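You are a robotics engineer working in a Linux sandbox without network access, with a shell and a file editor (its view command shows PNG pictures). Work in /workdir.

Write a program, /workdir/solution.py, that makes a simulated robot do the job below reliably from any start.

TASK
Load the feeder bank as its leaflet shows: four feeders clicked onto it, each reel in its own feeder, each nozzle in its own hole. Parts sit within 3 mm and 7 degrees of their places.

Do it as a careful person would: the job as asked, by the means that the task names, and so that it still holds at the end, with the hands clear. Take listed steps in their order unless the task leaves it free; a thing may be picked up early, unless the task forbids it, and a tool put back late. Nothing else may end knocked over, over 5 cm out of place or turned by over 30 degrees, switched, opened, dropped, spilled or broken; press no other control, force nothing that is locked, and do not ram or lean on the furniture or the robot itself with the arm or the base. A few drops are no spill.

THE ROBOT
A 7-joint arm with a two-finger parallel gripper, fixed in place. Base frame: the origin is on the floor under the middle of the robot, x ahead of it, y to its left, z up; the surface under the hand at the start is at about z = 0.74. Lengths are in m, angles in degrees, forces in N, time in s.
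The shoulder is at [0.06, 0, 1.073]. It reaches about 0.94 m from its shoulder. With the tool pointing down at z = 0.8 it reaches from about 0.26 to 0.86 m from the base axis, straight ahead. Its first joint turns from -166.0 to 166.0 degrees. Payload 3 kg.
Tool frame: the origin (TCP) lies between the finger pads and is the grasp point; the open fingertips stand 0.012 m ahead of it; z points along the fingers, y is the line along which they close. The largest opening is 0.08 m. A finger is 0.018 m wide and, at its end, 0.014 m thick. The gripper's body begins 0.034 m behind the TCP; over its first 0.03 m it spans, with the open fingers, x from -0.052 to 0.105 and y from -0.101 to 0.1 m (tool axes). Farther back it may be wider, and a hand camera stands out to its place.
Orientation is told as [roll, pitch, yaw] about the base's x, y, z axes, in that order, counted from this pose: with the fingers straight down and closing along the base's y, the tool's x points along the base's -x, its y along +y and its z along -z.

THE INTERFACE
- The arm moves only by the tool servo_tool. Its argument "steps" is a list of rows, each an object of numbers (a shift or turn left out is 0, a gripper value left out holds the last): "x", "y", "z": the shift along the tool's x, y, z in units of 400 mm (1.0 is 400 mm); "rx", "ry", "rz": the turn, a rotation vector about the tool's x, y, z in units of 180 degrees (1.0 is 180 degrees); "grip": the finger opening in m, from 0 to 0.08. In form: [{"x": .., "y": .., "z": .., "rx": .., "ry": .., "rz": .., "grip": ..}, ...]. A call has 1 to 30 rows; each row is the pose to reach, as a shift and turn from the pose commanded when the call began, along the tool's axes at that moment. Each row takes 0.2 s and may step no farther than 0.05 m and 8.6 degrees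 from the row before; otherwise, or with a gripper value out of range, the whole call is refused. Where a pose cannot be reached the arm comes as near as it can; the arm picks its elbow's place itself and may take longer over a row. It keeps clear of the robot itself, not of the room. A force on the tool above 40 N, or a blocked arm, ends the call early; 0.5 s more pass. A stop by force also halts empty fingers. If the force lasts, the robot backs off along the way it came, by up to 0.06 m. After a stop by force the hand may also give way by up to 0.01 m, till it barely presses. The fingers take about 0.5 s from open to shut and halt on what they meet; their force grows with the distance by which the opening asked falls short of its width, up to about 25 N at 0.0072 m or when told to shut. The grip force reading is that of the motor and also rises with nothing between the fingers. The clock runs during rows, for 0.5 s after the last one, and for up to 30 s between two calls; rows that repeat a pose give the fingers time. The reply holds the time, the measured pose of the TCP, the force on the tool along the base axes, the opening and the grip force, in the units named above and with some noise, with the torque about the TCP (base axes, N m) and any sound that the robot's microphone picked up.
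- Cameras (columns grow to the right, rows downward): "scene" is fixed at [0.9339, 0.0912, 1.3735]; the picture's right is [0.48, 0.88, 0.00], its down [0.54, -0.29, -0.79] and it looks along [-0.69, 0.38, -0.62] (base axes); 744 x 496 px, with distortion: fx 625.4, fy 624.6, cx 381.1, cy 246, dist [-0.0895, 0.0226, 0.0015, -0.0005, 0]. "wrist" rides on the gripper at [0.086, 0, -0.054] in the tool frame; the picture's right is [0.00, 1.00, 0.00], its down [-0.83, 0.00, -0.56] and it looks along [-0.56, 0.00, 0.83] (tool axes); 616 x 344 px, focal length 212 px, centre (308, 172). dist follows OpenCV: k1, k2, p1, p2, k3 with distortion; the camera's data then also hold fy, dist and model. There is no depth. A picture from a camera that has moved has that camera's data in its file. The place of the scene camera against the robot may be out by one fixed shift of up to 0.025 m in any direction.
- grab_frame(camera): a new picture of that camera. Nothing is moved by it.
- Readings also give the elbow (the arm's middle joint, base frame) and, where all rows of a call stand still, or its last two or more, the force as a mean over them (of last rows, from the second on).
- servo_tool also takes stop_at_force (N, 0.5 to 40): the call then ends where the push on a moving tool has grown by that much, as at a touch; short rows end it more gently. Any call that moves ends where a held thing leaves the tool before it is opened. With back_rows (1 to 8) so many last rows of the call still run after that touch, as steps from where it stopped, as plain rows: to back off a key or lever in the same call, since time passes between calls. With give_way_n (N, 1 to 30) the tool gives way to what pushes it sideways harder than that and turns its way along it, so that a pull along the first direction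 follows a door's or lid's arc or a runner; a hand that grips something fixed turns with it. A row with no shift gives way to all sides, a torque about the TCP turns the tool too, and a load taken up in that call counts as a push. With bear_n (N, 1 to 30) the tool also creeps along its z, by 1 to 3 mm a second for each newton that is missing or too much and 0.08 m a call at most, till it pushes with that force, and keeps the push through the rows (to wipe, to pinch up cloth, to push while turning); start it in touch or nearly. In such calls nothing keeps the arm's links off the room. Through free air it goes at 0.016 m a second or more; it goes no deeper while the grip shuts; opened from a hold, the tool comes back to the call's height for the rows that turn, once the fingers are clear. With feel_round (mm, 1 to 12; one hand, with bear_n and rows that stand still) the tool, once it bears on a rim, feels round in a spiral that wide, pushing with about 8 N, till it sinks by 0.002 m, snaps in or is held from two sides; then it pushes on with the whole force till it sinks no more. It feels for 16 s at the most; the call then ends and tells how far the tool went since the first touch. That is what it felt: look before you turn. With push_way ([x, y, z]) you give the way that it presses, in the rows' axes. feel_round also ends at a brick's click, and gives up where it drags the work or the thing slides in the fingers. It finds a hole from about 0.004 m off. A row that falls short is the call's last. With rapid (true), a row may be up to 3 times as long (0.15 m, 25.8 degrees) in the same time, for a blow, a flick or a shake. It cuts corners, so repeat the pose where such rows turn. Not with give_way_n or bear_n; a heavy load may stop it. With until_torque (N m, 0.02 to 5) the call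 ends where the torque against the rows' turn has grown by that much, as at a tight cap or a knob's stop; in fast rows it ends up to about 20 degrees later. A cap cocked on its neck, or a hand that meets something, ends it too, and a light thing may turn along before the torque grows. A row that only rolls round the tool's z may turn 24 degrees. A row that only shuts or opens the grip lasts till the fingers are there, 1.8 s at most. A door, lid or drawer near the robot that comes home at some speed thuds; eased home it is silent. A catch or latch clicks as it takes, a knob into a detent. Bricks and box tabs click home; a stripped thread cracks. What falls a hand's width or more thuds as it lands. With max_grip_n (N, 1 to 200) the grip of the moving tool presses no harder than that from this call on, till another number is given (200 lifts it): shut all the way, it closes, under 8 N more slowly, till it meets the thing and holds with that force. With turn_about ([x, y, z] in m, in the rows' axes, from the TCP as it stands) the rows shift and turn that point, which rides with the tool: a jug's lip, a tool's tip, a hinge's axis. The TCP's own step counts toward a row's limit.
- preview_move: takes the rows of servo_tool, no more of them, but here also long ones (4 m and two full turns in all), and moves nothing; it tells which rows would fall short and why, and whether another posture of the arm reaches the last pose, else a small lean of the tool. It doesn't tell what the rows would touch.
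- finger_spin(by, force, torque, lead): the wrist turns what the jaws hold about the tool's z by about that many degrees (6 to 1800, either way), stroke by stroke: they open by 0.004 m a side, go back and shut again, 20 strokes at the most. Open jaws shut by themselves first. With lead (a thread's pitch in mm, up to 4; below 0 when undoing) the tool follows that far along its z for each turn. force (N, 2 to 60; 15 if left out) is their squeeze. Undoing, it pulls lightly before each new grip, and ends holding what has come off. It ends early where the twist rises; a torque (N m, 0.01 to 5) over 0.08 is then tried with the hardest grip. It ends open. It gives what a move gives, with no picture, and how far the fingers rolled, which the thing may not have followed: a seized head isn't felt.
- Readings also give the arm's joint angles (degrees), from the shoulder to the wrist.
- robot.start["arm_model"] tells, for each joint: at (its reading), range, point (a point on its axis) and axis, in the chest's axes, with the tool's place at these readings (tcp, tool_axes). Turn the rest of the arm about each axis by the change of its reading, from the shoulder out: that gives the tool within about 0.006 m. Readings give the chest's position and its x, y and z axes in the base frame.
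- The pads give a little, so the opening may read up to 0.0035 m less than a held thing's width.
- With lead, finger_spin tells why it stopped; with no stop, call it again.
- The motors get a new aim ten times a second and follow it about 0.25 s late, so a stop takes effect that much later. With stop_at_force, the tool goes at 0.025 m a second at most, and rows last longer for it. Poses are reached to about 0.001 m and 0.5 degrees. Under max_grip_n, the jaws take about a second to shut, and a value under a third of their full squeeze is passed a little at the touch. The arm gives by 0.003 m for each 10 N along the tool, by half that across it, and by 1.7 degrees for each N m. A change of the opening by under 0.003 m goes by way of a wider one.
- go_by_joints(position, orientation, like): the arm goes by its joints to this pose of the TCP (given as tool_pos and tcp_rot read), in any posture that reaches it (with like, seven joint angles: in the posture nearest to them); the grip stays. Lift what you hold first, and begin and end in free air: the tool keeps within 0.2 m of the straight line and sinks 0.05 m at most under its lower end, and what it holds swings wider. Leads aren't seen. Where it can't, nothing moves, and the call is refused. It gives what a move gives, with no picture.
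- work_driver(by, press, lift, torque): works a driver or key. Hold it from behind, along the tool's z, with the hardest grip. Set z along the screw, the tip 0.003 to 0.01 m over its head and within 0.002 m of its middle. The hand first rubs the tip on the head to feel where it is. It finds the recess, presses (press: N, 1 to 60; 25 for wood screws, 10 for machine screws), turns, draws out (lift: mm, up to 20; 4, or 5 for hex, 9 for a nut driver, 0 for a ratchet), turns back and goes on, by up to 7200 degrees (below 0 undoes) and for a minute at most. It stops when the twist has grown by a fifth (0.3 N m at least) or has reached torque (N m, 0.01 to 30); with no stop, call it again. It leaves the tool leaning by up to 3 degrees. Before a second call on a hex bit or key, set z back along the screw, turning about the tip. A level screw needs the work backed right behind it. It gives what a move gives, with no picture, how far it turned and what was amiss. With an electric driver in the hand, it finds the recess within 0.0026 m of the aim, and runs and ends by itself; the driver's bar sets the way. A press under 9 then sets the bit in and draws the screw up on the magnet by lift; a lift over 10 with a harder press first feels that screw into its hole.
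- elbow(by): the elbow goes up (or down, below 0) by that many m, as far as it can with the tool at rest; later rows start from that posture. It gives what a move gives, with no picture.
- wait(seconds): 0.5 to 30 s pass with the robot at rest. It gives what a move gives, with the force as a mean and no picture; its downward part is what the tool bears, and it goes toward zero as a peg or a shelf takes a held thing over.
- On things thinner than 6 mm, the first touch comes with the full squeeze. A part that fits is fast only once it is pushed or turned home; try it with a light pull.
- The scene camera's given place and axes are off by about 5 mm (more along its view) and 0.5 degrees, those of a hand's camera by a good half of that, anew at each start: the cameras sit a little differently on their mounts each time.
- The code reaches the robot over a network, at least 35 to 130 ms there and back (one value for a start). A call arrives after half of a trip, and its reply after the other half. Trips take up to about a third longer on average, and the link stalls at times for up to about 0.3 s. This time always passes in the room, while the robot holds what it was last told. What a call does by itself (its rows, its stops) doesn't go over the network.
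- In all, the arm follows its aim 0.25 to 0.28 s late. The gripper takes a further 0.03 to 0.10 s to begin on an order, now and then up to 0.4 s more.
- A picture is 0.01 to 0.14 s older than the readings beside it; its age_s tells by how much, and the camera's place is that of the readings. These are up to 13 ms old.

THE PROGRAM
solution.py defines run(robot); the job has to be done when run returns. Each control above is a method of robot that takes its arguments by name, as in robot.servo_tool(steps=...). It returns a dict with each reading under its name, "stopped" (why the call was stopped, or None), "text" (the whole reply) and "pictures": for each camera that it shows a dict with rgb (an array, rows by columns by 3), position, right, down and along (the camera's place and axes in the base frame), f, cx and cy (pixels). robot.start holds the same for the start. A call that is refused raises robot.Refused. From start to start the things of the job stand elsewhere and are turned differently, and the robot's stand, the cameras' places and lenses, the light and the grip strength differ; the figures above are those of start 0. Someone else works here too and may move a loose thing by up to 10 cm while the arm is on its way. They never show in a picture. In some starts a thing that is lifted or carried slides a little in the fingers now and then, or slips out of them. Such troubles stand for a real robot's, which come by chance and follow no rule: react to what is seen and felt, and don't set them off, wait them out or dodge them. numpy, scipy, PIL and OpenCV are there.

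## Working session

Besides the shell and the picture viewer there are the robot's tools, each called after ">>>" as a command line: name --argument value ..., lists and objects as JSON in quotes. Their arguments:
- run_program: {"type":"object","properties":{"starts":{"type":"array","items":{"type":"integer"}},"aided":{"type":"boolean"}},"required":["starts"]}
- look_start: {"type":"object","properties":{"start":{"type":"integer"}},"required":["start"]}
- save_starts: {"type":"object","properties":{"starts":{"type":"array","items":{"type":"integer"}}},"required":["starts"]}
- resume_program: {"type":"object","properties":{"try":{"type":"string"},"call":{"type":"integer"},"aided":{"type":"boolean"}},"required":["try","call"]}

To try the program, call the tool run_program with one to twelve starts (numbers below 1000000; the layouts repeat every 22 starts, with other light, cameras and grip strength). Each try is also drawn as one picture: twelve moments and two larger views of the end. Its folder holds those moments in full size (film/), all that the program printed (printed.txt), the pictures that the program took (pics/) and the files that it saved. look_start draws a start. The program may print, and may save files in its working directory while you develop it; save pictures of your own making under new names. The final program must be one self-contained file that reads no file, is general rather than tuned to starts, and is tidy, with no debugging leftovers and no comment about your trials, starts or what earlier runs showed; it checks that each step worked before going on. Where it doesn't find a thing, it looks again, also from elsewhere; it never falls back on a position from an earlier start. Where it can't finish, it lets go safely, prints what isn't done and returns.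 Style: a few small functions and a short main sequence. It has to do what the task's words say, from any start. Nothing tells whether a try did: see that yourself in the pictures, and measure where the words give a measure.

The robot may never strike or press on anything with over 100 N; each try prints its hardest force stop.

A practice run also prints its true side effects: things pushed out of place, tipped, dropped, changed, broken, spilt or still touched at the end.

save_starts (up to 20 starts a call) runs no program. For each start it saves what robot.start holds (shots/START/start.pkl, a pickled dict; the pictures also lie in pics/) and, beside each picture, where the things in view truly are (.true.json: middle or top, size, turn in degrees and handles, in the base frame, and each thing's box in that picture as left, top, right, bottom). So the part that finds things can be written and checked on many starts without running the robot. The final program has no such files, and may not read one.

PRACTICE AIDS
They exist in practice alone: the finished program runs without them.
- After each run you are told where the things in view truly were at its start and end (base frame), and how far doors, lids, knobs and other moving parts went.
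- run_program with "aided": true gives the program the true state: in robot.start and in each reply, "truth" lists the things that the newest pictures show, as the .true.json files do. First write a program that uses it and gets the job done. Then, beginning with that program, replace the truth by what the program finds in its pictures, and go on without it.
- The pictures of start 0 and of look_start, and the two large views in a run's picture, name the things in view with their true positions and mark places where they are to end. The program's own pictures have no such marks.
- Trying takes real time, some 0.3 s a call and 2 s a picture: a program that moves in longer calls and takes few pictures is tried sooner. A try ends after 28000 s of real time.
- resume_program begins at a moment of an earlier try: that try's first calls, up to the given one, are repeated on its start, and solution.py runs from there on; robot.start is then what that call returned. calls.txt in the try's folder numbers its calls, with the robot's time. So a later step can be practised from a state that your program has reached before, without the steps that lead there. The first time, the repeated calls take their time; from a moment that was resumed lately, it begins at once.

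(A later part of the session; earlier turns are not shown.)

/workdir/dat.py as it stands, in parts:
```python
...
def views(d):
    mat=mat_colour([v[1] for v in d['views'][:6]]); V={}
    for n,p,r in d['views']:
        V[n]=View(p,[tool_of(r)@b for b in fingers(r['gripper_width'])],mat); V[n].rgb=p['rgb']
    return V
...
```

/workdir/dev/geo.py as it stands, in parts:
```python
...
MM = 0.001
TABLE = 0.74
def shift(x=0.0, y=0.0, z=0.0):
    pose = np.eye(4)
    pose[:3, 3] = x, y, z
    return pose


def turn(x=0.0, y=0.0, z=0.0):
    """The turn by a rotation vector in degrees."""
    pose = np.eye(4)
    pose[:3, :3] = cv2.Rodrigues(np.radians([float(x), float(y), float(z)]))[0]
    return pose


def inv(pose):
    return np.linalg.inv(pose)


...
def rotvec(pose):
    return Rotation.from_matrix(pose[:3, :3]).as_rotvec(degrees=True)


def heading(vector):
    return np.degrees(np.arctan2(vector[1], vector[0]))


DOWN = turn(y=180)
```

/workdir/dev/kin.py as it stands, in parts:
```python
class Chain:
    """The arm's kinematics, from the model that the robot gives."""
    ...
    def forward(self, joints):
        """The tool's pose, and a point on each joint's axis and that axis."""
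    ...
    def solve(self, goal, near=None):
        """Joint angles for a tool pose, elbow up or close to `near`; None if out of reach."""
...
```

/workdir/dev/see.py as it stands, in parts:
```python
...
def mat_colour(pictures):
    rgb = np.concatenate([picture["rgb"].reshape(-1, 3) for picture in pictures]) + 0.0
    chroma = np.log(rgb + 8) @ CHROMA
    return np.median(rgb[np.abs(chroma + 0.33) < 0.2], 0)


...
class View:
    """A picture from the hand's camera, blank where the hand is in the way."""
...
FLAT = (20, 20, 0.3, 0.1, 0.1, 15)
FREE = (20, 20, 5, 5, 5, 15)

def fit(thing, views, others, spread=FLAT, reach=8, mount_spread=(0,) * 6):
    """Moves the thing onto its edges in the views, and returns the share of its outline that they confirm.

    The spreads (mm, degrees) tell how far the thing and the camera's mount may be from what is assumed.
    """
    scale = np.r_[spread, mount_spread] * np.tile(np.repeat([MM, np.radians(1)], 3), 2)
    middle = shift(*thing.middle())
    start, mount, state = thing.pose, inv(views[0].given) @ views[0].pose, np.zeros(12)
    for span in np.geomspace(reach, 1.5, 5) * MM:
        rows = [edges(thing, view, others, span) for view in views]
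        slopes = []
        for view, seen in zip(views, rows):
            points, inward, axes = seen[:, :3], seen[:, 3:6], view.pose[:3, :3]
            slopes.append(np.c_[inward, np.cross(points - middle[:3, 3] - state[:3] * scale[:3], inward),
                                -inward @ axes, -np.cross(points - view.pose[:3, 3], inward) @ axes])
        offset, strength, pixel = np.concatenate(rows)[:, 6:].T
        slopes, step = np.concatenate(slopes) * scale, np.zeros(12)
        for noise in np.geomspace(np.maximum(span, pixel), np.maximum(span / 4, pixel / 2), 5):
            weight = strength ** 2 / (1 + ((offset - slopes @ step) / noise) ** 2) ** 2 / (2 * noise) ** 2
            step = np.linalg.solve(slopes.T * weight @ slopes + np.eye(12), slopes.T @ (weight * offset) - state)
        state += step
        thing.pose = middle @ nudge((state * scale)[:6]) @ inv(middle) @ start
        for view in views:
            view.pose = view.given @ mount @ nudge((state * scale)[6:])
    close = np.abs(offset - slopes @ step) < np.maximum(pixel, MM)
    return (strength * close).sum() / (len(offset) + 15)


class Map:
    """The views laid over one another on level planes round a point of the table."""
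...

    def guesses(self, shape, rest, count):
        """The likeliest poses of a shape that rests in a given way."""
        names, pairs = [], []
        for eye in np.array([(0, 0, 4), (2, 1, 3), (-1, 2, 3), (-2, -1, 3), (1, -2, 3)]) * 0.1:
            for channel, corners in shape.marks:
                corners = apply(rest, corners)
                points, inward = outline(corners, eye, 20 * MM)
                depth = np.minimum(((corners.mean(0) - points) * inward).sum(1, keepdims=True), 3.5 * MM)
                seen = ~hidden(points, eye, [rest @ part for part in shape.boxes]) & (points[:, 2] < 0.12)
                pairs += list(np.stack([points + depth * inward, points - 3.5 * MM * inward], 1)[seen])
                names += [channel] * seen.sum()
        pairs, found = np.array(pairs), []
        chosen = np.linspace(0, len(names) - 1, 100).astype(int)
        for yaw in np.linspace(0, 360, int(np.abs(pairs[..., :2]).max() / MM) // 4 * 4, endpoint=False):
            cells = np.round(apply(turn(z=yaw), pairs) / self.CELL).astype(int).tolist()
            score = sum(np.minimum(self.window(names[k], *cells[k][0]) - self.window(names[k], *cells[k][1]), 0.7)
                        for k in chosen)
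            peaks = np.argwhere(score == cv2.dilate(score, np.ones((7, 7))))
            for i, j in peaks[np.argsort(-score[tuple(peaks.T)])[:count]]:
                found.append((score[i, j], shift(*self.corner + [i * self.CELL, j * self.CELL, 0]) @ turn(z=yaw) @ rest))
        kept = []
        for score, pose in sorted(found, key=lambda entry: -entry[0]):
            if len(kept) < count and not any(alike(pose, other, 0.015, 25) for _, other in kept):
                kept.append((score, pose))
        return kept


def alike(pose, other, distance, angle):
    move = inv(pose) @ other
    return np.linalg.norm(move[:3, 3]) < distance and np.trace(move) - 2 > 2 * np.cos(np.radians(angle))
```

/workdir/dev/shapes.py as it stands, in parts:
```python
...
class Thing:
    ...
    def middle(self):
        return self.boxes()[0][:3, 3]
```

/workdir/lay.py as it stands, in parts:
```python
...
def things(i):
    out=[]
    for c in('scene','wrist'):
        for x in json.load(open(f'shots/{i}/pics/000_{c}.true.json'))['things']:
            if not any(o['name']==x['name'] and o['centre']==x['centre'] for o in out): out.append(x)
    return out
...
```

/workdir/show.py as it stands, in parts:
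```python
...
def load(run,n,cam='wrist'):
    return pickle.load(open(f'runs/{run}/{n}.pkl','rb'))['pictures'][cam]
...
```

```bash
cd /workdir; d=$(ls -d runs/* | tail -1); cat $d/log.txt; python - <<'E'
import pickle,json,glob,numpy as np
o=[]
for i in range(22):
    s=pickle.load(open(f'/workdir/shots/{i}/start.pkl','rb')); T=sum([json.load(open(f))['things'] for f in glob.glob(f'/workdir/shots/{i}/pics/*.true.json')],[])
    b=[t for t in T if t['name']=='feeder bank'][0]['centre']; az=lambda p:round(np.degrees(np.arctan2(p[1],p[0])))
    o.append((az(s['tool_pos']),az(b)))
print(o)
E
```

```text
[[-164.0, 164.0], [-99.0, 99.0], [-164.0, 164.0], [6.0, 174.0], [-164.0, 164.0], [-33.0, 179.0], [-209.0, 119.0]]
  0.4 -0.2 | -0.4 -0.1 | -0.3  0.0 | -0.3  0.0 |  0.2  0.1 |  0.3  0.1 |  0.3  0.1 |0.0204
  0.1  0.4 |  0.4 -3.2 |  0.5 -3.4 |  0.9 -5.9 |  1.6 -5.5 |  1.5 -7.4 |  1.2 -7.8 |0.0203
 -0.0  0.2 |  0.1  0.1 |  0.1  0.1 |  0.1  0.1 |  0.2  0.1 |  0.5 -0.1 |  0.4 -0.1 |0.0203
  0.3 -0.2 |  0.0 -0.1 |  0.0 -0.1 |  0.0 -0.1 | -0.0 -0.1 |  0.1 -0.1 |  0.1 -0.1 |0.0198
  0.8  0.6 | -0.1 -0.0 | -0.2 -0.2 | -0.2 -0.2 | -0.0 -0.2 |  0.2 -0.3 |  0.2 -0.3 |0.0199
  0.1  0.4 | -0.3  0.5 | -0.2  0.5 |  0.6 -1.1 |  0.7 -0.7 |  0.2 -0.8 |  0.2 -0.5 |0.0202
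 -0.9  0.0 | -0.3  0.4 | -0.3  0.5 | -0.1 -0.7 | -0.1 -0.7 | -0.1 -0.7 | -0.0 -0.8 |0.0201
 -0.2 -0.1 |  0.1 -0.1 | -0.1 -0.2 |  0.0 -0.2 |  0.2  0.0 |  0.1 -0.1 |  0.1 -0.1 |0.0201
 -0.2 -0.1 | -0.2 -0.4 | -0.3 -0.3 |  0.8  0.2 |  0.7  0.4 |  0.8  0.3 |  0.8  0.3 |0.02
 -0.0  0.7 | -0.3  0.3 | -0.3  0.3 | -0.4 -0.8 | -0.1 -0.8 | -0.0 -0.5 |  0.0 -0.4 |0.02
  0.3 -1.2 |  0.6 -0.0 |  0.5 -0.1 | -0.2  0.8 | -0.2  0.6 | -0.3  0.5 | -0.3  0.6 |0.0201
 -0.4  1.0 |  0.5  0.1 |  0.4 -0.0 |  0.4 -0.0 | -0.3 -0.3 | -0.4 -0.4 | -0.4 -0.3 |0.0199
  0.1 -0.5 |  0.4 -0.2 |  0.6 -0.2 | -0.1  0.3 | -0.2  0.2 | -0.3  0.2 | -0.2  0.2 |0.0199
  0.1 -0.1 |  0.3 -0.2 |  0.3 -0.2 |  0.3 -0.2 | -0.4 -0.3 | -0.6 -0.3 | -0.6 -0.3 |0.0202
[(61, 54), (26, 13), (26, 53), (-11, 2), (68, 48), (37, 47), (20, 52), (20, 52), (39, 2), (13, 3), (25, 55), (25, 45), (34, 49), (98, 50), (42, 54), (94, 76), (7, 45), (56, 56), (101, 67), (-32, 10), (20, 58), (71, 45)]
```

```bash
cd /workdir; cat > dev/boxes.py <<'E'


def box(x, y, z):
    """A box between the given limits (mm), as a pose whose axes are as long as its half sides."""
    limits = np.array([x, y, z], float) * MM
    return shift(*limits.mean(1)) @ np.diag([*np.ptp(limits, axis=1) / 2, 1])


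def gaps(these, those):
    """How far (mm) each of these boxes stays from the nearest of those."""
    a, b = np.array(these)[:, None, :3], np.array(those)[None, :, :3]
    apart = (np.abs(a[..., 3] - b[..., 3]) - np.abs(a[..., :3]).sum(-1) - np.abs(b[..., :3]).sum(-1)).max(-1)
    i, j = np.nonzero(apart < 0.03)
    a, b = a[i, 0].swapaxes(1, 2), b[0, j].swapaxes(1, 2)
    sides = np.concatenate([a[:, :3], b[:, :3]], 1)
    axes = np.concatenate([sides, np.cross(a[:, :3, None], b[:, None, :3]).reshape(-1, 9, 3)], 1)
    axes /= np.linalg.norm(axes, axis=2, keepdims=True) + 1e-15
    apart[i, j] = (np.abs(axes @ (b - a)[:, 3, :, None])[..., 0] - np.abs(axes @ sides.swapaxes(1, 2)).sum(2)).max(1)
    return apart.min(1) / MM


TABLE_TOP = shift(z=TABLE) @ box((-1500, 1500), (-1500, 1500), (-500, 0))
HAND = [box((-24, 24), (-101, 101), (-65, -34)), box((-32, 32), (-105, 105), (-150, -65)),
        box((-52, -24), (-19, 19), (-80, -34)), box((66, 106), (-17, 17), (-80, -35)),
        box((24, 80), (-8, 8), (-105, -58)), box((-55, 55), (-60, 60), (-200, -100)),
        box((-70, 70), (-70, 70), (-290, -170))]


def fingers(opening):
    half = opening / MM / 2
    return [box((-9, 9), (side * half, side * (half + thick)), length)
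            for side in (-1, 1) for thick, length in ((14, (-8, 12)), (19, (-18, -8)), (27, (-34, -18)))]
E
python - <<'E'
s=open('/workdir/dev/kin.py').read()
s+='''
    def links(self, joints):
        """Boxes round the forearm and the wrist."""
        points = self.forward(joints)[1]
        boxes = []
        for start, end in ((points[3], points[5]), (points[5], points[6])):
            frame = shift(*start)
            frame[:3, :3] = Rotation.align_vectors([end - start], [[0, 0, 1]])[0].as_matrix()
            boxes.append(frame @ box((-65, 65), (-65, 65), (-50, np.linalg.norm(end - start) / MM + 50)))
        return boxes
'''
open('/workdir/dev/kin.py','w').write(s)
E
python - <<'E'
import sys; sys.path.insert(0,'/workdir')
from dat import *
s=pickle.load(open('/workdir/shots/0/start.pkl','rb')); ch=Chain(s); print(s.keys())
T,p,a=ch.forward(np.array([0,20,0,115,0,45,0.])); np.set_printoptions(precision=3); print(T); print(np.c_[p,a])
E
```

```text
dict_keys(['stopped', 'text', 't', 'tool_pos', 'tcp_rot', 'force', 'wrist_torque', 'gripper_width', 'gripper_force', 'joint angles', 'elbow', 'chest position', 'chest axes', 'pictures', 'arm_model'])
[[-1.     0.     0.     0.663]
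 [ 0.     1.    -0.    -0.   ]
 [-0.    -0.    -1.     0.922]
 [ 0.     0.     0.     1.   ]]
[[ 0.06   0.     1.073  0.     0.     1.   ]
 [ 0.06   0.     1.073  0.     1.     0.   ]
 [ 0.168  0.     1.37   0.342 -0.     0.94 ]
 [ 0.246  0.     1.342  0.     1.    -0.   ]
 [ 0.575  0.     1.129  0.707 -0.    -0.707]
 [ 0.575  0.     1.129  0.     1.    -0.   ]
 [ 0.663 -0.     1.022  0.    -0.    -1.   ]]
```

```bash
cd /workdir; python - <<'E'
s=open('/workdir/dev/kin.py').read()
s=s[:s.index('    def links')]+'''    def forearm(self, joints):
        elbow, wrist = self.forward(joints)[1][[3, 5]]
        frame = shift(*elbow)
        frame[:3, :3] = Rotation.align_vectors([wrist - elbow], [[0, 0, 1]])[0].as_matrix()
        return frame @ box((-70, 70), (-70, 70), (0, np.linalg.norm(wrist - elbow) / MM + 60))

    def strain(self, joints):
        """Grows as the joints near their limits and the elbow straightens."""
        slack = np.minimum(joints - self.low, self.high - joints)
        return np.maximum(1 - slack / 15, 0).sum() + max(0, 55 - joints[3]) / 10 + abs(joints[2]) / 90
'''
open('/workdir/dev/kin.py','w').write(s)
s=open('/workdir/dev/see.py').read()
s=s.replace('''def fit(thing, views, others, spread=FLAT, reach=8, mount_spread=(0,) * 6):
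    """Moves the thing onto its edges in the views, and returns the share of its outline that they confirm.

    The spreads (mm, degrees) tell how far the thing and the camera's mount may be from what is assumed.
    """''','''def fit(thing, views, others, spread=FLAT, reach=8, mount_spread=(0,) * 6, frame=np.eye(4)):
    """Moves the thing onto its edges in the views, and returns the share of its outline that they confirm.

    The spreads (mm, degrees) tell how far the thing, along the frame's axes, and the camera's mount may be off.
    """''')
s=s.replace("    middle = shift(*thing.middle())\n","    middle = shift(*thing.middle() - frame[:3, 3]) @ frame\n")
s=s.replace('''np.c_[inward, np.cross(points - middle[:3, 3] - state[:3] * scale[:3], inward),
''','''np.c_[inward @ frame[:3, :3], np.cross(points - thing.middle(), inward) @ frame[:3, :3],
''')
s=s.replace("    return (strength * close).sum() / (len(offset) + 15)","    thing.support = (strength * close).sum() / (len(offset) + 15)\n    return thing.support")
s=s.replace("def guesses(self, shape, rest, count):\n        \"\"\"The likeliest poses of a shape that rests in a given way.\"\"\"","def guesses(self, shape, rest, count, others):\n        \"\"\"The likeliest poses, clear of the other boxes, of a shape that rests in a given way.\"\"\"")
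s=s.replace("[:count]]:\n                found","[:3 * count]]:\n                found")
s=s.replace('''        for score, pose in sorted(found, key=lambda entry: -entry[0]):
            if len(kept) < count and not any(alike(pose, other, 0.015, 25) for _, other in kept):
                kept.append((score, pose))
        return kept''','''        for _, pose in sorted(found, key=lambda entry: -entry[0]):
            if len(kept) < count and not any(alike(pose, other, 0.015, 25) for other in kept):
                if gaps([pose @ shape.boxes[0]], others + [TABLE_TOP])[0] > -8:
                    kept.append(pose)
        return kept''')
open('/workdir/dev/see.py','w').write(s)
E
cat > dev/arm.py <<'E'


class Trouble(Exception):
    """A step did not work out."""


class Arm:
    """Moves the tool and keeps track of what it holds."""

    def __init__(self, robot):
        self.robot, self.chain, self.held, self.sounds = robot, Chain(robot.start), None, []
        self.note(robot.start)

    def note(self, reply):
        self.pose = shift(*reply["tool_pos"])
        self.pose[:3, :3] = Rotation.from_euler("xyz", reply["tcp_rot"], degrees=True).as_matrix()
        self.pose = self.pose @ DOWN
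        self.opening, self.force = reply["gripper_width"], np.array(reply["force"])
        self.joints, self.stopped = np.array(reply["joint angles"]), reply["stopped"]
        self.sounds += re.findall(r"\b(?:snap|click|pop)\b", "".join(re.findall("heard.*", reply["text"])))
        if self.held:
            self.held.pose = self.pose @ inv(self.grasp)
            if self.opening < self.width - 4 * MM or "left the tool" in (self.stopped or ""):
                lost, self.held = self.held, None
                raise Trouble(f"the {lost.name} slipped out")

    def jump(self, goal, joints=None):
        """Goes to a pose by the joints, which lands more exactly than a straight line does."""
        joints = self.chain.solve(goal, self.joints) if joints is None else joints
        if joints is None:
            raise Trouble("a pose is out of reach")
        angles = Rotation.from_matrix((goal @ DOWN)[:3, :3]).as_euler("xyz", degrees=True)
        self.note(self.robot.go_by_joints(position=goal[:3, 3].tolist(), orientation=angles.tolist(),
                                          like=joints.tolist()))
        if self.stopped:
            raise Trouble("the arm was stopped on its way")

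    def line(self, goal, step=0.015, **options):
        """Goes straight to a pose, and tells whether it got there without a stop."""
        move = inv(self.pose) @ goal
        count = int(min(29, max(np.linalg.norm(move[:3, 3]) / step, np.linalg.norm(rotvec(move)) / 6))) + 1
        whole = np.r_[move[:3, 3] / 0.4, rotvec(move) / 180] / count
        rows = [dict(zip(("x", "y", "z", "rx", "ry", "rz"), (whole * k).tolist())) for k in range(1, count + 1)]
        self.note(self.robot.servo_tool(steps=rows, **options))
        return not self.stopped

    def creep(self, goal):
        """Goes to a nearby pose in short exact steps, and tells whether nothing was in the way."""
        way = (goal - self.pose)[:3, 3]
        for left in np.linspace(1, 0, int(np.linalg.norm(way) / 0.005) + 2)[1:]:
            self.jump(shift(*-way * left) @ goal)
            if np.linalg.norm(self.force) > 6:
                return False
        return True

    def press(self, force, radius):
        """Bears down, feeling round for the hole if it lands on a rim."""
        self.note(self.robot.servo_tool(steps=[{}] * 10, bear_n=force, feel_round=radius,
                                        push_way=(-self.pose[2, :3]).tolist()))

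    def grip(self, opening):
        self.note(self.robot.servo_tool(steps=[{"grip": float(opening)}] * 2))
E
cat > dev/scene.py <<'E'


LOOK_HEIGHT = 1.07
SURE = {"bank": 0.45, "leaflet": 0.4, "feeder stand": 0.42, "reel stand": 0.42, "feeder": 0.4, "reel": 0.3, "nozzle": 0.4}
MOUNT_SPREAD = (5, 5, 8, 0.5, 0.5, 0.5)
UNKNOWN = shift(z=TABLE) @ box((-1500, 1500), (-1500, 1500), (0, 280))


def hover(radius, bearing, yaw=0):
    return turn(z=bearing) @ shift(radius, 0, LOOK_HEIGHT) @ turn(z=yaw) @ DOWN


class Scene:
    """The things on the table, as the hand's camera has shown them."""

    def __init__(self, arm):
        self.arm, self.things, self.views, self.mount, self.mat = arm, [], [], np.eye(4), None

    def named(self, name):
        return [thing for thing in self.things if thing.name == name]

    def bulk(self, *but):
        return [part for thing in self.things if thing not in but for part in thing.boxes()]

    def snap(self):
        picture = self.arm.robot.grab_frame(camera="wrist")["pictures"]["wrist"]
        if self.mat is None:
            self.mat = mat_colour(picture["rgb"])
        view = View(picture, [self.arm.pose @ part for part in fingers(self.arm.opening)], self.mat)
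        view.pose = view.given @ self.mount
        return view

    def look_from(self, pose, obstacles):
        travel(self.arm, pose, obstacles)
        return self.snap()

    def find_bank(self):
        """Sweeps outward from the hand's bearing until the bank shows, and gives its place."""
        bearing = heading(self.arm.pose[:3, 3])
        for radius, offset in itertools.product((0.56, 0.72), (0, -35, 35, -70, 70)):
            pose = hover(radius, bearing + offset)
            view = self.look_from(pose, [UNKNOWN])
            for guess in Map([view], pose[:2, 3], 0.33).guesses(SHAPES["bank"], SHAPES["bank"].rests[0], 3, []):
                bank = Thing("bank", guess)
                if fit(bank, [view], [], (20, 20, 10, 0.5, 0.5, 15)) > SURE["bank"]:
                    return shift(z=(guess - bank.pose)[2, 3]) @ bank.pose
        raise Trouble("the bank is not to be seen")

    def calibrate(self, bank):
        """Works out from the bank's holes how the camera sits on the hand."""
        for reach in (10, 3):
            fit(bank, self.views, self.bulk(bank), FLAT, reach, MOUNT_SPREAD)
        self.mount = inv(self.views[0].given) @ self.views[0].pose

    def slots(self, name):
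        """The poses in which the stands and the bank would hold a part."""
        poses = [self.bank.pose @ place for part, place in PLACES if part.split()[-1] == name.split()[-1]]
        for ending, stand, place in (("feeder", "feeder stand", shift()), ("reel", "reel stand", shift(y=0.031, z=0.03))):
            if name.endswith(ending):
                poses += [holder.pose @ turn(z=yaw) @ shift(x * MM) @ place
                          for holder in self.named(stand) for yaw in (0, 180) for x in (-51, -17, 17, 51)]
        return poses

    def accept(self, name, poses, spread, count):
        """Takes in the best of these poses that the views bear out."""
        candidates = [Thing(name, pose) for pose in poses]
        for thing in candidates:
            fit(thing, self.views, self.bulk(), spread, 8)
        for thing in sorted(candidates, key=lambda thing: -thing.support):
            core = shift(*thing.middle()) @ box(*[(-3, 3)] * 3)
            if len(self.named(name)) < count and thing.support > SURE[thing.kind] and gaps([core], self.bulk() + [UNDER]) > 0:
                self.things.append(thing)

    def find(self, name, count, before):
        """Looks for things of one kind: where they were, in the slots, then anywhere."""
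        shape = SHAPES[name]
        self.accept(name, [thing.pose for thing in before if thing.name == name] + self.slots(name), FLAT, count)
        for level in (0, 0.013, 0.022):
            if len(self.named(name)) < count:
                guesses = [pose for rest in shape.rests for pose in self.map.guesses(shape, shift(z=level) @ rest, 6, self.bulk())]
                self.accept(name, guesses, FREE if name == "feeder" else FLAT, count)
E
python - <<'E'
print()
E
```

```text
(no output)
```

```bash
cd /workdir; ls; ls dev runs; wc -l dev/*.py; cat dev/geo.py dev/boxes.py dev/kin.py dev/arm.py
```

```text
body.py
cal4.npy
col.py
col2.py
dat.py
dev
devlib.py
dims.py
lay.py
meas.py
meas2.py
meas3.py
mont.py
pics
pv.py
rect.py
runs
shots
show.py
solution.py
start0
t1.py
t2.py
t3.py
v
vv.py
dev:
arm.py
boxes.py
collect.py
exp1.py
exp2.py
exp3.py
exp4.py
geo.py
kin.py
scene.py
see.py
shapes.py

runs:
003_start1
004_start1
005_start1
006_start1
007_start0
007_start1
007_start10
007_start2
007_start3
007_start4
007_start5
007_start6
007_start7
007_start8
007_start9
008_start22
008_start23
008_start24
008_start27
008_start29
008_start30
008_start31
008_start33
008_start38
008_start40
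008_start42
008_start43
009_start0
010_start0
011_start0
012_start0
013_start3
   62 dev/arm.py
   32 dev/boxes.py
   60 dev/collect.py
   32 dev/exp1.py
   24 dev/exp2.py
   14 dev/exp3.py
   55 dev/exp4.py
   42 dev/geo.py
   56 dev/kin.py
   81 dev/scene.py
  197 dev/see.py
   65 dev/shapes.py
  720 total
import itertools
from collections import namedtuple

import cv2
import numpy as np
from scipy.optimize import least_squares
from scipy.spatial.transform import Rotation

MM = 0.001
TABLE = 0.74


def shift(x=0.0, y=0.0, z=0.0):
    pose = np.eye(4)
    pose[:3, 3] = x, y, z
    return pose


def turn(x=0.0, y=0.0, z=0.0):
    """The turn by a rotation vector in degrees."""
    pose = np.eye(4)
    pose[:3, :3] = cv2.Rodrigues(np.radians([float(x), float(y), float(z)]))[0]
    return pose


def inv(pose):
    return np.linalg.inv(pose)


def apply(pose, points):
    return np.asarray(points) @ pose[:3, :3].T + pose[:3, 3]


def rotvec(pose):
    return Rotation.from_matrix(pose[:3, :3]).as_rotvec(degrees=True)


def heading(vector):
    return np.degrees(np.arctan2(vector[1], vector[0]))


DOWN = turn(y=180)


def box(x, y, z):
    """A box between the given limits (mm), as a pose whose axes are as long as its half sides."""
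    limits = np.array([x, y, z], float) * MM
    return shift(*limits.mean(1)) @ np.diag([*np.ptp(limits, axis=1) / 2, 1])


def gaps(these, those):
    """How far (mm) each of these boxes stays from the nearest of those."""
    a, b = np.array(these)[:, None, :3], np.array(those)[None, :, :3]
    apart = (np.abs(a[..., 3] - b[..., 3]) - np.abs(a[..., :3]).sum(-1) - np.abs(b[..., :3]).sum(-1)).max(-1)
    i, j = np.nonzero(apart < 0.03)
    a, b = a[i, 0].swapaxes(1, 2), b[0, j].swapaxes(1, 2)
    sides = np.concatenate([a[:, :3], b[:, :3]], 1)
    axes = np.concatenate([sides, np.cross(a[:, :3, None], b[:, None, :3]).reshape(-1, 9, 3)], 1)
    axes /= np.linalg.norm(axes, axis=2, keepdims=True) + 1e-15
    apart[i, j] = (np.abs(axes @ (b - a)[:, 3, :, None])[..., 0] - np.abs(axes @ sides.swapaxes(1, 2)).sum(2)).max(1)
    return apart.min(1) / MM


TABLE_TOP = shift(z=TABLE) @ box((-1500, 1500), (-1500, 1500), (-500, 0))
HAND = [box((-24, 24), (-101, 101), (-65, -34)), box((-32, 32), (-105, 105), (-150, -65)),
        box((-52, -24), (-19, 19), (-80, -34)), box((66, 106), (-17, 17), (-80, -35)),
        box((24, 80), (-8, 8), (-105, -58)), box((-55, 55), (-60, 60), (-200, -100)),
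        box((-70, 70), (-70, 70), (-290, -170))]


def fingers(opening):
    half = opening / MM / 2
    return [box((-9, 9), (side * half, side * (half + thick)), length)
            for side in (-1, 1) for thick, length in ((14, (-8, 12)), (19, (-18, -8)), (27, (-34, -18)))]


class Chain:
    """The arm's kinematics, from the model that the robot gives."""

    def __init__(self, start):
        model = start["arm_model"]
        chest = shift(*start["chest position"])
        chest[:3, :3] = np.transpose(start["chest axes"])
        self.zero = np.array(model["at"])
        self.low, self.high = np.transpose(model["range"]) + [[3], [-3]]
        self.points = apply(chest, model["point"])
        self.axes = np.array(model["axis"]) @ chest[:3, :3].T
        tool = shift(*model["tcp"])
        tool[:3, :3] = np.transpose(model["tool_axes"])
        self.tool = chest @ tool

    def forward(self, joints):
        """The tool's pose, and a point on each joint's axis and that axis."""
        pose, points, axes = np.eye(4), [], []
        for angle, point, axis in zip(joints - self.zero, self.points, self.axes):
            points.append(apply(pose, point))
            axes.append(pose[:3, :3] @ axis)
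            pose = pose @ shift(*point) @ turn(*axis * angle) @ shift(*-point)
        return pose @ self.tool, np.array(points), np.array(axes)

    def solve(self, goal, near=None):
        """Joint angles for a tool pose, elbow up or close to `near`; None if out of reach."""
        bearing = heading(goal[:3, 3] - self.points[0])
        roll = bearing - heading(np.cross(goal[:3, 1], [0, 0, 1]))
        middle = (self.low[6] + self.high[6]) / 2
        easy = np.array([bearing, 20, 0, 115, 0, 50, (roll - middle + 180) % 360 - 180 + middle])
        seed = np.clip(easy if near is None else near, self.low + 1, self.high - 1)
        pull = np.array([1, .3, 1, .3, 1, .3, .3]) * 2e-3

        def error(joints):
            pose = self.forward(joints)[0]
            return np.r_[(pose - goal)[:3, 3] / MM, 3 * rotvec(pose @ inv(goal)), pull * (joints - seed)]

        def slope(joints):
            pose, points, axes = self.forward(joints)
            return np.r_[np.radians(np.cross(axes, pose[:3, 3] - points)).T / MM, 3 * axes.T, np.diag(pull)]

        found = least_squares(error, seed, slope, (self.low, self.high), max_nfev=40, ftol=1e-4)
        return found.x if np.abs(found.fun[:6]).max() < 0.3 else None

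    def forearm(self, joints):
        elbow, wrist = self.forward(joints)[1][[3, 5]]
        frame = shift(*elbow)
        frame[:3, :3] = Rotation.align_vectors([wrist - elbow], [[0, 0, 1]])[0].as_matrix()
        return frame @ box((-70, 70), (-70, 70), (0, np.linalg.norm(wrist - elbow) / MM + 60))

    def strain(self, joints):
        """Grows as the joints near their limits and the elbow straightens."""
        slack = np.minimum(joints - self.low, self.high - joints)
        return np.maximum(1 - slack / 15, 0).sum() + max(0, 55 - joints[3]) / 10 + abs(joints[2]) / 90


class Trouble(Exception):
    """A step did not work out."""


class Arm:
    """Moves the tool and keeps track of what it holds."""

    def __init__(self, robot):
        self.robot, self.chain, self.held, self.sounds = robot, Chain(robot.start), None, []
        self.note(robot.start)

    def note(self, reply):
        self.pose = shift(*reply["tool_pos"])
        self.pose[:3, :3] = Rotation.from_euler("xyz", reply["tcp_rot"], degrees=True).as_matrix()
        self.pose = self.pose @ DOWN
        self.opening, self.force = reply["gripper_width"], np.array(reply["force"])
        self.joints, self.stopped = np.array(reply["joint angles"]), reply["stopped"]
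        self.sounds += re.findall(r"\b(?:snap|click|pop)\b", "".join(re.findall("heard.*", reply["text"])))
        if self.held:
            self.held.pose = self.pose @ inv(self.grasp)
            if self.opening < self.width - 4 * MM or "left the tool" in (self.stopped or ""):
                lost, self.held = self.held, None
                raise Trouble(f"the {lost.name} slipped out")

    def jump(self, goal, joints=None):
        """Goes to a pose by the joints, which lands more exactly than a straight line does."""
        joints = self.chain.solve(goal, self.joints) if joints is None else joints
        if joints is None:
            raise Trouble("a pose is out of reach")
        angles = Rotation.from_matrix((goal @ DOWN)[:3, :3]).as_euler("xyz", degrees=True)
        self.note(self.robot.go_by_joints(position=goal[:3, 3].tolist(), orientation=angles.tolist(),
                                          like=joints.tolist()))
        if self.stopped:
            raise Trouble("the arm was stopped on its way")

    def line(self, goal, step=0.015, **options):
        """Goes straight to a pose, and tells whether it got there without a stop."""
        move = inv(self.pose) @ goal
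        count = int(min(29, max(np.linalg.norm(move[:3, 3]) / step, np.linalg.norm(rotvec(move)) / 6))) + 1
        whole = np.r_[move[:3, 3] / 0.4, rotvec(move) / 180] / count
        rows = [dict(zip(("x", "y", "z", "rx", "ry", "rz"), (whole * k).tolist())) for k in range(1, count + 1)]
        self.note(self.robot.servo_tool(steps=rows, **options))
        return not self.stopped

    def creep(self, goal):
        """Goes to a nearby pose in short exact steps, and tells whether nothing was in the way."""
        way = (goal - self.pose)[:3, 3]
        for left in np.linspace(1, 0, int(np.linalg.norm(way) / 0.005) + 2)[1:]:
            self.jump(shift(*-way * left) @ goal)
            if np.linalg.norm(self.force) > 6:
                return False
        return True

    def press(self, force, radius):
        """Bears down, feeling round for the hole if it lands on a rim."""
        self.note(self.robot.servo_tool(steps=[{}] * 10, bear_n=force, feel_round=radius,
                                        push_way=(-self.pose[2, :3]).tolist()))

    def grip(self, opening):
        self.note(self.robot.servo_tool(steps=[{"grip": float(opening)}] * 2))
```

```bash
cd /workdir; cat dev/shapes.py dev/see.py
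```

```text
# marks: convex parts, each with the channel that shows its outline; boxes: its bulk; rests: how it can lie on a level
Shape = namedtuple("Shape", "marks boxes rests")


def block(x, y, z):
    return np.array(list(itertools.product(x, y, z)), float) * MM


def disc(radius, z, x=0, y=0):
    rim = radius * np.exp(1j * np.radians(np.arange(0, 360, 10)))
    return np.array([(x + p.real, y + p.imag, height) for height in z for p in rim]) * MM


def slab(width, depth, height):
    size = (-width / 2, width / 2), (-depth / 2, depth / 2), (-height, 0)
    return Shape([("grey", block(*size)), ("dark", block(*size))], [box(*size)], [shift(z=height * MM)])


def reel(colour):
    return Shape([(colour, apply(turn(y=90), disc(50, flange))) for flange in ((-5.5, -4.5), (4.5, 5.5))],
                 [turn(x=angle) @ box((-5.5, 5.5), (-47, 47), (-20, 20)) for angle in range(0, 180, 45)],
                 [shift(z=0.053), shift(z=0.0055) @ turn(y=90)])


def nozzle(colour):
    return Shape([(colour, disc(7.8, (10, 18))), ("light", disc(4, (31,))), ("dark", np.r_[disc(1, (0,)), disc(3, (10,))])],
                 [box((-7, 7), (-7, 7), (10, 18)), box((-4, 4), (-4, 4), (6, 32)), box((-2, 2), (-2, 2), (0, 6))],
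                 [np.eye(4), shift(y=0.016, z=0.008) @ turn(x=90)])


LANES = (-54, -18, 18, 54)
SIDES = (-1, 1)
LEAN = turn(x=-28.4)
SHAPES = {
    "bank": Shape([("grey", block((-78, 78), (-95, 95), (0,)))]
                  + [("dark", disc(radius, (0,), x, -79)) for x in (-24, 24) for radius in (7.8, 2.8)]
                  + [("dark", disc(radius, (0,), x, y)) for x in LANES for radius, y in ((2.6, -42), (1.8, 58))],
                  [box((-78, 78), (-95, 95), (-22, 0))], [shift(z=0.022)]),
    "leaflet": Shape([("white", apply(LEAN, block((-210, 210), (0,), (0, 297))))],
                     [LEAN @ box((-210, 210), (0, 4), (0, 297)), LEAN @ box((-210, 210), (0, 90), (0, 220))], [np.eye(4)]),
    "feeder stand": slab(140, 170, 13),
    "reel stand": slab(136, 186, 23),
    "feeder": Shape([("light", block((-4.5, 4.5), (-71.2, -41), (46,)))]
                    + [("dark", block((side * 8.4,), (-75, -32.7), (12.5, 45.5))) for side in SIDES]
                    + [("grey", block((side * 9,), (-74.5, 76), (0, 44.5))) for side in SIDES]
                    + [("light", block((side * 7.3, side * 9.2), (-33, 76), (43.5,))) for side in SIDES],
                    [box((-9, 9), (-75, 76), (0, 44)), box((-8.5, 8.5), (-76, -33), (12, 46))]
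                    + [box((-2.5, 2.5), (y - 2.5, y + 2.5), (-8, 0)) for y in (-55, 45)],
                    [shift(z=0.013)] + [shift(z=0.009) @ turn(y=side * 90) @ shift(z=-0.022) for side in SIDES]),
    **{colour + " reel": reel(colour) for colour in ("blue", "red", "yellow", "white")},
    **{colour + " nozzle": nozzle(colour) for colour in ("green", "orange")},
}


class Thing:
    def __init__(self, name, pose):
        self.name, self.shape, self.pose, self.support = name, SHAPES[name], pose, 0

    def boxes(self, pose=None):
        return [(self.pose if pose is None else pose) @ part for part in self.shape.boxes]

    def middle(self):
        return self.boxes()[0][:3, 3]


MAT = np.array([0.665, 0.935, 0.79])
HUES = {"red": (20, 12, 0.15), "orange": (57, 8, 0.2), "yellow": (78, 7, 0.25), "green": (168, 12, 0.38),
        "blue": (255, 20, 0.1)}
CHROMA = np.array([1 + 0.5j, -1 + 0.5j, -1j])


def mat_colour(pictures):
    rgb = np.concatenate([picture["rgb"].reshape(-1, 3) for picture in pictures]) + 0.0
    chroma = np.log(rgb + 8) @ CHROMA
    return np.median(rgb[np.abs(chroma + 0.33) < 0.2], 0)


def channels(rgb, mat):
    """Brightness and how much each pixel looks like each colour, with the mat as the reference."""
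    log = np.log(cv2.GaussianBlur(rgb.astype("f4"), (0, 0), 0.5) * (MAT / mat) + 0.065)
    light, chroma = log.mean(-1) / 0.35, log @ CHROMA
    found = {"light": light, "dark": -light, "grey": np.clip(1.15 - np.abs(chroma) / 0.27, 0, 1),
             "mat": np.clip(2 - np.abs(chroma + 0.33) / 0.06, 0, 1),
             "white": np.clip(1.6 - np.abs(chroma - 0.02 - 0.1j) / 0.06, 0, 1) * np.clip(light + 2.5, 0, 1)}
    for name, (hue, width, least) in HUES.items():
        off = np.abs(np.angle(chroma * np.exp(-1j * np.radians(hue)), deg=True))
        found[name] = np.clip((np.abs(chroma) - least) / 0.3, 0, 1) * np.clip(2 - off / width, 0, 1)
    return {name: image.astype("f4") for name, image in found.items()}


class View:
    """A picture from the hand's camera, blank where the hand is in the way."""

    def __init__(self, picture, hand, mat):
        self.given = shift(*picture["position"])
        self.given[:3, :3] = np.transpose([picture[axis] for axis in ("right", "down", "along")])
        self.pose, self.focal = self.given, picture["f"]
        self.centre = np.array([picture["cx"], picture["cy"]]) - 0.5
        self.images = channels(picture["rgb"], mat)
        blank = np.zeros(picture["rgb"].shape[:2], "u1")
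        for part in hand:
            corners = self.project(apply(part, block(*[(-1000, 1000)] * 3)))
            cv2.fillConvexPoly(blank, cv2.convexHull(corners.astype("i4")), 1)
        blank[-24:] = 1
        for image in self.images.values():
            image[cv2.dilate(blank, np.ones((9, 9))) > 0] = np.nan

    def project(self, points):
        local = apply(inv(self.pose), points)
        return (self.focal * local[..., :2] / np.maximum(local[..., 2:], 0.005) + self.centre).astype("f4")

    def sample(self, channel, points):
        return cv2.remap(self.images[channel], self.project(points), None, cv2.INTER_LINEAR, borderValue=np.nan)

    def flatten(self, channel, cells, size):
        """The channel on a plane, given as the matrix that takes (column, row, 1) to a point in the room."""
        lens = np.c_[np.eye(3, 2) * self.focal, [*self.centre, 1]]
        return cv2.warpPerspective(self.images[channel], lens @ inv(self.pose)[:3] @ cells, (size, size),
                                   flags=cv2.INTER_LINEAR | cv2.WARP_INVERSE_MAP, borderValue=np.nan)


def hidden(points, eye, boxes):
    """Which points lie behind one of the boxes."""
    boxes = np.array(boxes)
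    back = inv(boxes)
    reach = np.maximum(1 - 1.2 * MM / np.linalg.norm(boxes[:, :3, :3], axis=1), 0.1)[:, None]
    start = points @ back[:, :3, :3].swapaxes(1, 2) + back[:, None, :3, 3]
    way = (eye - points) @ back[:, :3, :3].swapaxes(1, 2) + 1e-12
    ends = np.sort([(-reach - start) / way, (reach - start) / way], axis=0)
    return (np.maximum(ends[0].max(-1), 0) < np.minimum(ends[1].min(-1), 1)).any(0)


def outline(corners, eye, spacing):
    """Points along a convex part's outline as seen from the eye, and the way inward at each."""
    rays = corners - eye
    frame = np.linalg.svd(rays.mean(0)[None])[2]
    flat = rays @ frame[1:].T / np.abs(rays @ frame[:1].T)
    ring = corners[cv2.convexHull(flat.astype("f4"), returnPoints=False)[:, 0]]
    sides = np.roll(ring, -1, 0) - ring
    lengths = np.linalg.norm(sides, axis=1)
    count = int(np.clip(lengths.sum() / spacing, 8, 60))
    along = np.interp((np.arange(count) + 0.5) / count * lengths.sum(), np.r_[0, lengths.cumsum()], range(len(ring) + 1))
    side = along.astype(int)
    points = ring[side] + sides[side] * (along % 1)[:, None]
    inward = np.cross(sides[side], points - eye)
    inward *= np.sign(((corners.mean(0) - points) * inward).sum(1, keepdims=True) + 1e-18)
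    return points, inward / np.linalg.norm(inward, axis=1, keepdims=True)


def edges(thing, view, others, reach):
    """Rows of: a point of the outline, the way inward, how far that way the picture has the edge, its strength."""
    eye, rows, steps = view.pose[:3, 3], [], np.linspace(-1, 1, 21)
    for channel, corners in thing.shape.marks:
        points, inward = outline(apply(thing.pose, corners), eye, 3 * MM)
        pixel = np.linalg.norm(points - eye, axis=1) / view.focal
        span = np.maximum(reach, 2.5 * pixel)
        line = points[:, None] + inward[:, None] * (span[:, None] * steps)[..., None]
        tap = (inward * np.maximum(pixel, reach / 5)[:, None])[:, None]
        rise = view.sample(channel, line + tap) - view.sample(channel, line - tap)
        weight = np.nan_to_num(np.maximum(rise, 0) + 1e-6) * (1 - 0.6 * steps ** 2)
        near = np.abs(steps - steps[weight.argmax(1), None]) < 0.35
        peak = np.nan_to_num(np.maximum(rise, 0) + 1e-6) ** 2 * near
        offset = span * (peak @ steps) / (peak.sum(1) + 1e-20)
        strength = np.clip(np.where(near, rise, -1).max(1) / 0.7, 0, 1)
        rows.append(np.c_[points, inward, offset, strength, pixel][np.isfinite(rise[:, 7:14]).all(1)])
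    rows = np.concatenate(rows)
    rows[:, 7] = np.nan_to_num(rows[:, 7])
    return rows[~hidden(rows[:, :3], eye, thing.boxes() + others)]


def nudge(step):
    return shift(*step[:3]) @ turn(*np.degrees(step[3:]))


FLAT = (20, 20, 0.3, 0.1, 0.1, 15)
FREE = (20, 20, 5, 5, 5, 15)


def fit(thing, views, others, spread=FLAT, reach=8, mount_spread=(0,) * 6, frame=np.eye(4)):
    """Moves the thing onto its edges in the views, and returns the share of its outline that they confirm.

    The spreads (mm, degrees) tell how far the thing, along the frame's axes, and the camera's mount may be off.
    """
    scale = np.r_[spread, mount_spread] * np.tile(np.repeat([MM, np.radians(1)], 3), 2)
    middle = shift(*thing.middle() - frame[:3, 3]) @ frame
    start, mount, state = thing.pose, inv(views[0].given) @ views[0].pose, np.zeros(12)
    for span in np.geomspace(reach, 1.5, 5) * MM:
        rows = [edges(thing, view, others, span) for view in views]
        slopes = []
        for view, seen in zip(views, rows):
            points, inward, axes = seen[:, :3], seen[:, 3:6], view.pose[:3, :3]
            slopes.append(np.c_[inward @ frame[:3, :3], np.cross(points - thing.middle(), inward) @ frame[:3, :3],
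                                -inward @ axes, -np.cross(points - view.pose[:3, 3], inward) @ axes])
        offset, strength, pixel = np.concatenate(rows)[:, 6:].T
        slopes, step = np.concatenate(slopes) * scale, np.zeros(12)
        for noise in np.geomspace(np.maximum(span, pixel), np.maximum(span / 4, pixel / 2), 5):
            weight = strength ** 2 / (1 + ((offset - slopes @ step) / noise) ** 2) ** 2 / (2 * noise) ** 2
            step = np.linalg.solve(slopes.T * weight @ slopes + np.eye(12), slopes.T @ (weight * offset) - state)
        state += step
        thing.pose = middle @ nudge((state * scale)[:6]) @ inv(middle) @ start
        for view in views:
            view.pose = view.given @ mount @ nudge((state * scale)[6:])
    close = np.abs(offset - slopes @ step) < np.maximum(pixel, MM)
    thing.support = (strength * close).sum() / (len(offset) + 15)
    return thing.support


class Map:
    """The views laid over one another on level planes round a point of the table."""

    CELL = 3 * MM
    MARGIN = 84

    def __init__(self, views, centre, radius):
        self.views, self.planes, self.size = views, {}, int(2 * radius / self.CELL)
        self.corner = np.array([centre[0] - radius, centre[1] - radius, TABLE])

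    def plane(self, channel, level):
        if (channel, level) not in self.planes:
            origin = self.corner + np.array([-self.MARGIN, -self.MARGIN, level]) * self.CELL
            cells = np.c_[[0, self.CELL, 0, 0], [self.CELL, 0, 0, 0], [*origin, 1]]
            layers = np.array([view.flatten(channel, cells, self.size + 2 * self.MARGIN) for view in self.views])
            self.planes[channel, level] = np.nansum(layers, 0) / np.maximum(np.isfinite(layers).sum(0, "f4"), 1)
        return self.planes[channel, level]

    def window(self, channel, i, j, level):
        i, j = i + self.MARGIN, j + self.MARGIN
        return self.plane(channel, level)[i:i + self.size, j:j + self.size]

    def guesses(self, shape, rest, count, others):
        """The likeliest poses, clear of the other boxes, of a shape that rests in a given way."""
        names, pairs = [], []
        for eye in np.array([(0, 0, 4), (2, 1, 3), (-1, 2, 3), (-2, -1, 3), (1, -2, 3)]) * 0.1:
            for channel, corners in shape.marks:
                corners = apply(rest, corners)
                points, inward = outline(corners, eye, 20 * MM)
                depth = np.minimum(((corners.mean(0) - points) * inward).sum(1, keepdims=True), 3.5 * MM)
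                seen = ~hidden(points, eye, [rest @ part for part in shape.boxes]) & (points[:, 2] < 0.12)
                pairs += list(np.stack([points + depth * inward, points - 3.5 * MM * inward], 1)[seen])
                names += [channel] * seen.sum()
        pairs, found = np.array(pairs), []
        chosen = np.linspace(0, len(names) - 1, 100).astype(int)
        for yaw in np.linspace(0, 360, int(np.abs(pairs[..., :2]).max() / MM) // 4 * 4, endpoint=False):
            cells = np.round(apply(turn(z=yaw), pairs) / self.CELL).astype(int).tolist()
            score = sum(np.minimum(self.window(names[k], *cells[k][0]) - self.window(names[k], *cells[k][1]), 0.7)
                        for k in chosen)
            peaks = np.argwhere(score == cv2.dilate(score, np.ones((7, 7))))
            for i, j in peaks[np.argsort(-score[tuple(peaks.T)])[:3 * count]]:
                found.append((score[i, j], shift(*self.corner + [i * self.CELL, j * self.CELL, 0]) @ turn(z=yaw) @ rest))
        kept = []
        for _, pose in sorted(found, key=lambda entry: -entry[0]):
            if len(kept) < count and not any(alike(pose, other, 0.015, 25) for other in kept):
                if gaps([pose @ shape.boxes[0]], others + [TABLE_TOP])[0] > -8:
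                    kept.append(pose)
        return kept


def alike(pose, other, distance, angle):
    move = inv(pose) @ other
    return np.linalg.norm(move[:3, 3]) < distance and np.trace(move) - 2 > 2 * np.cos(np.radians(angle))
```

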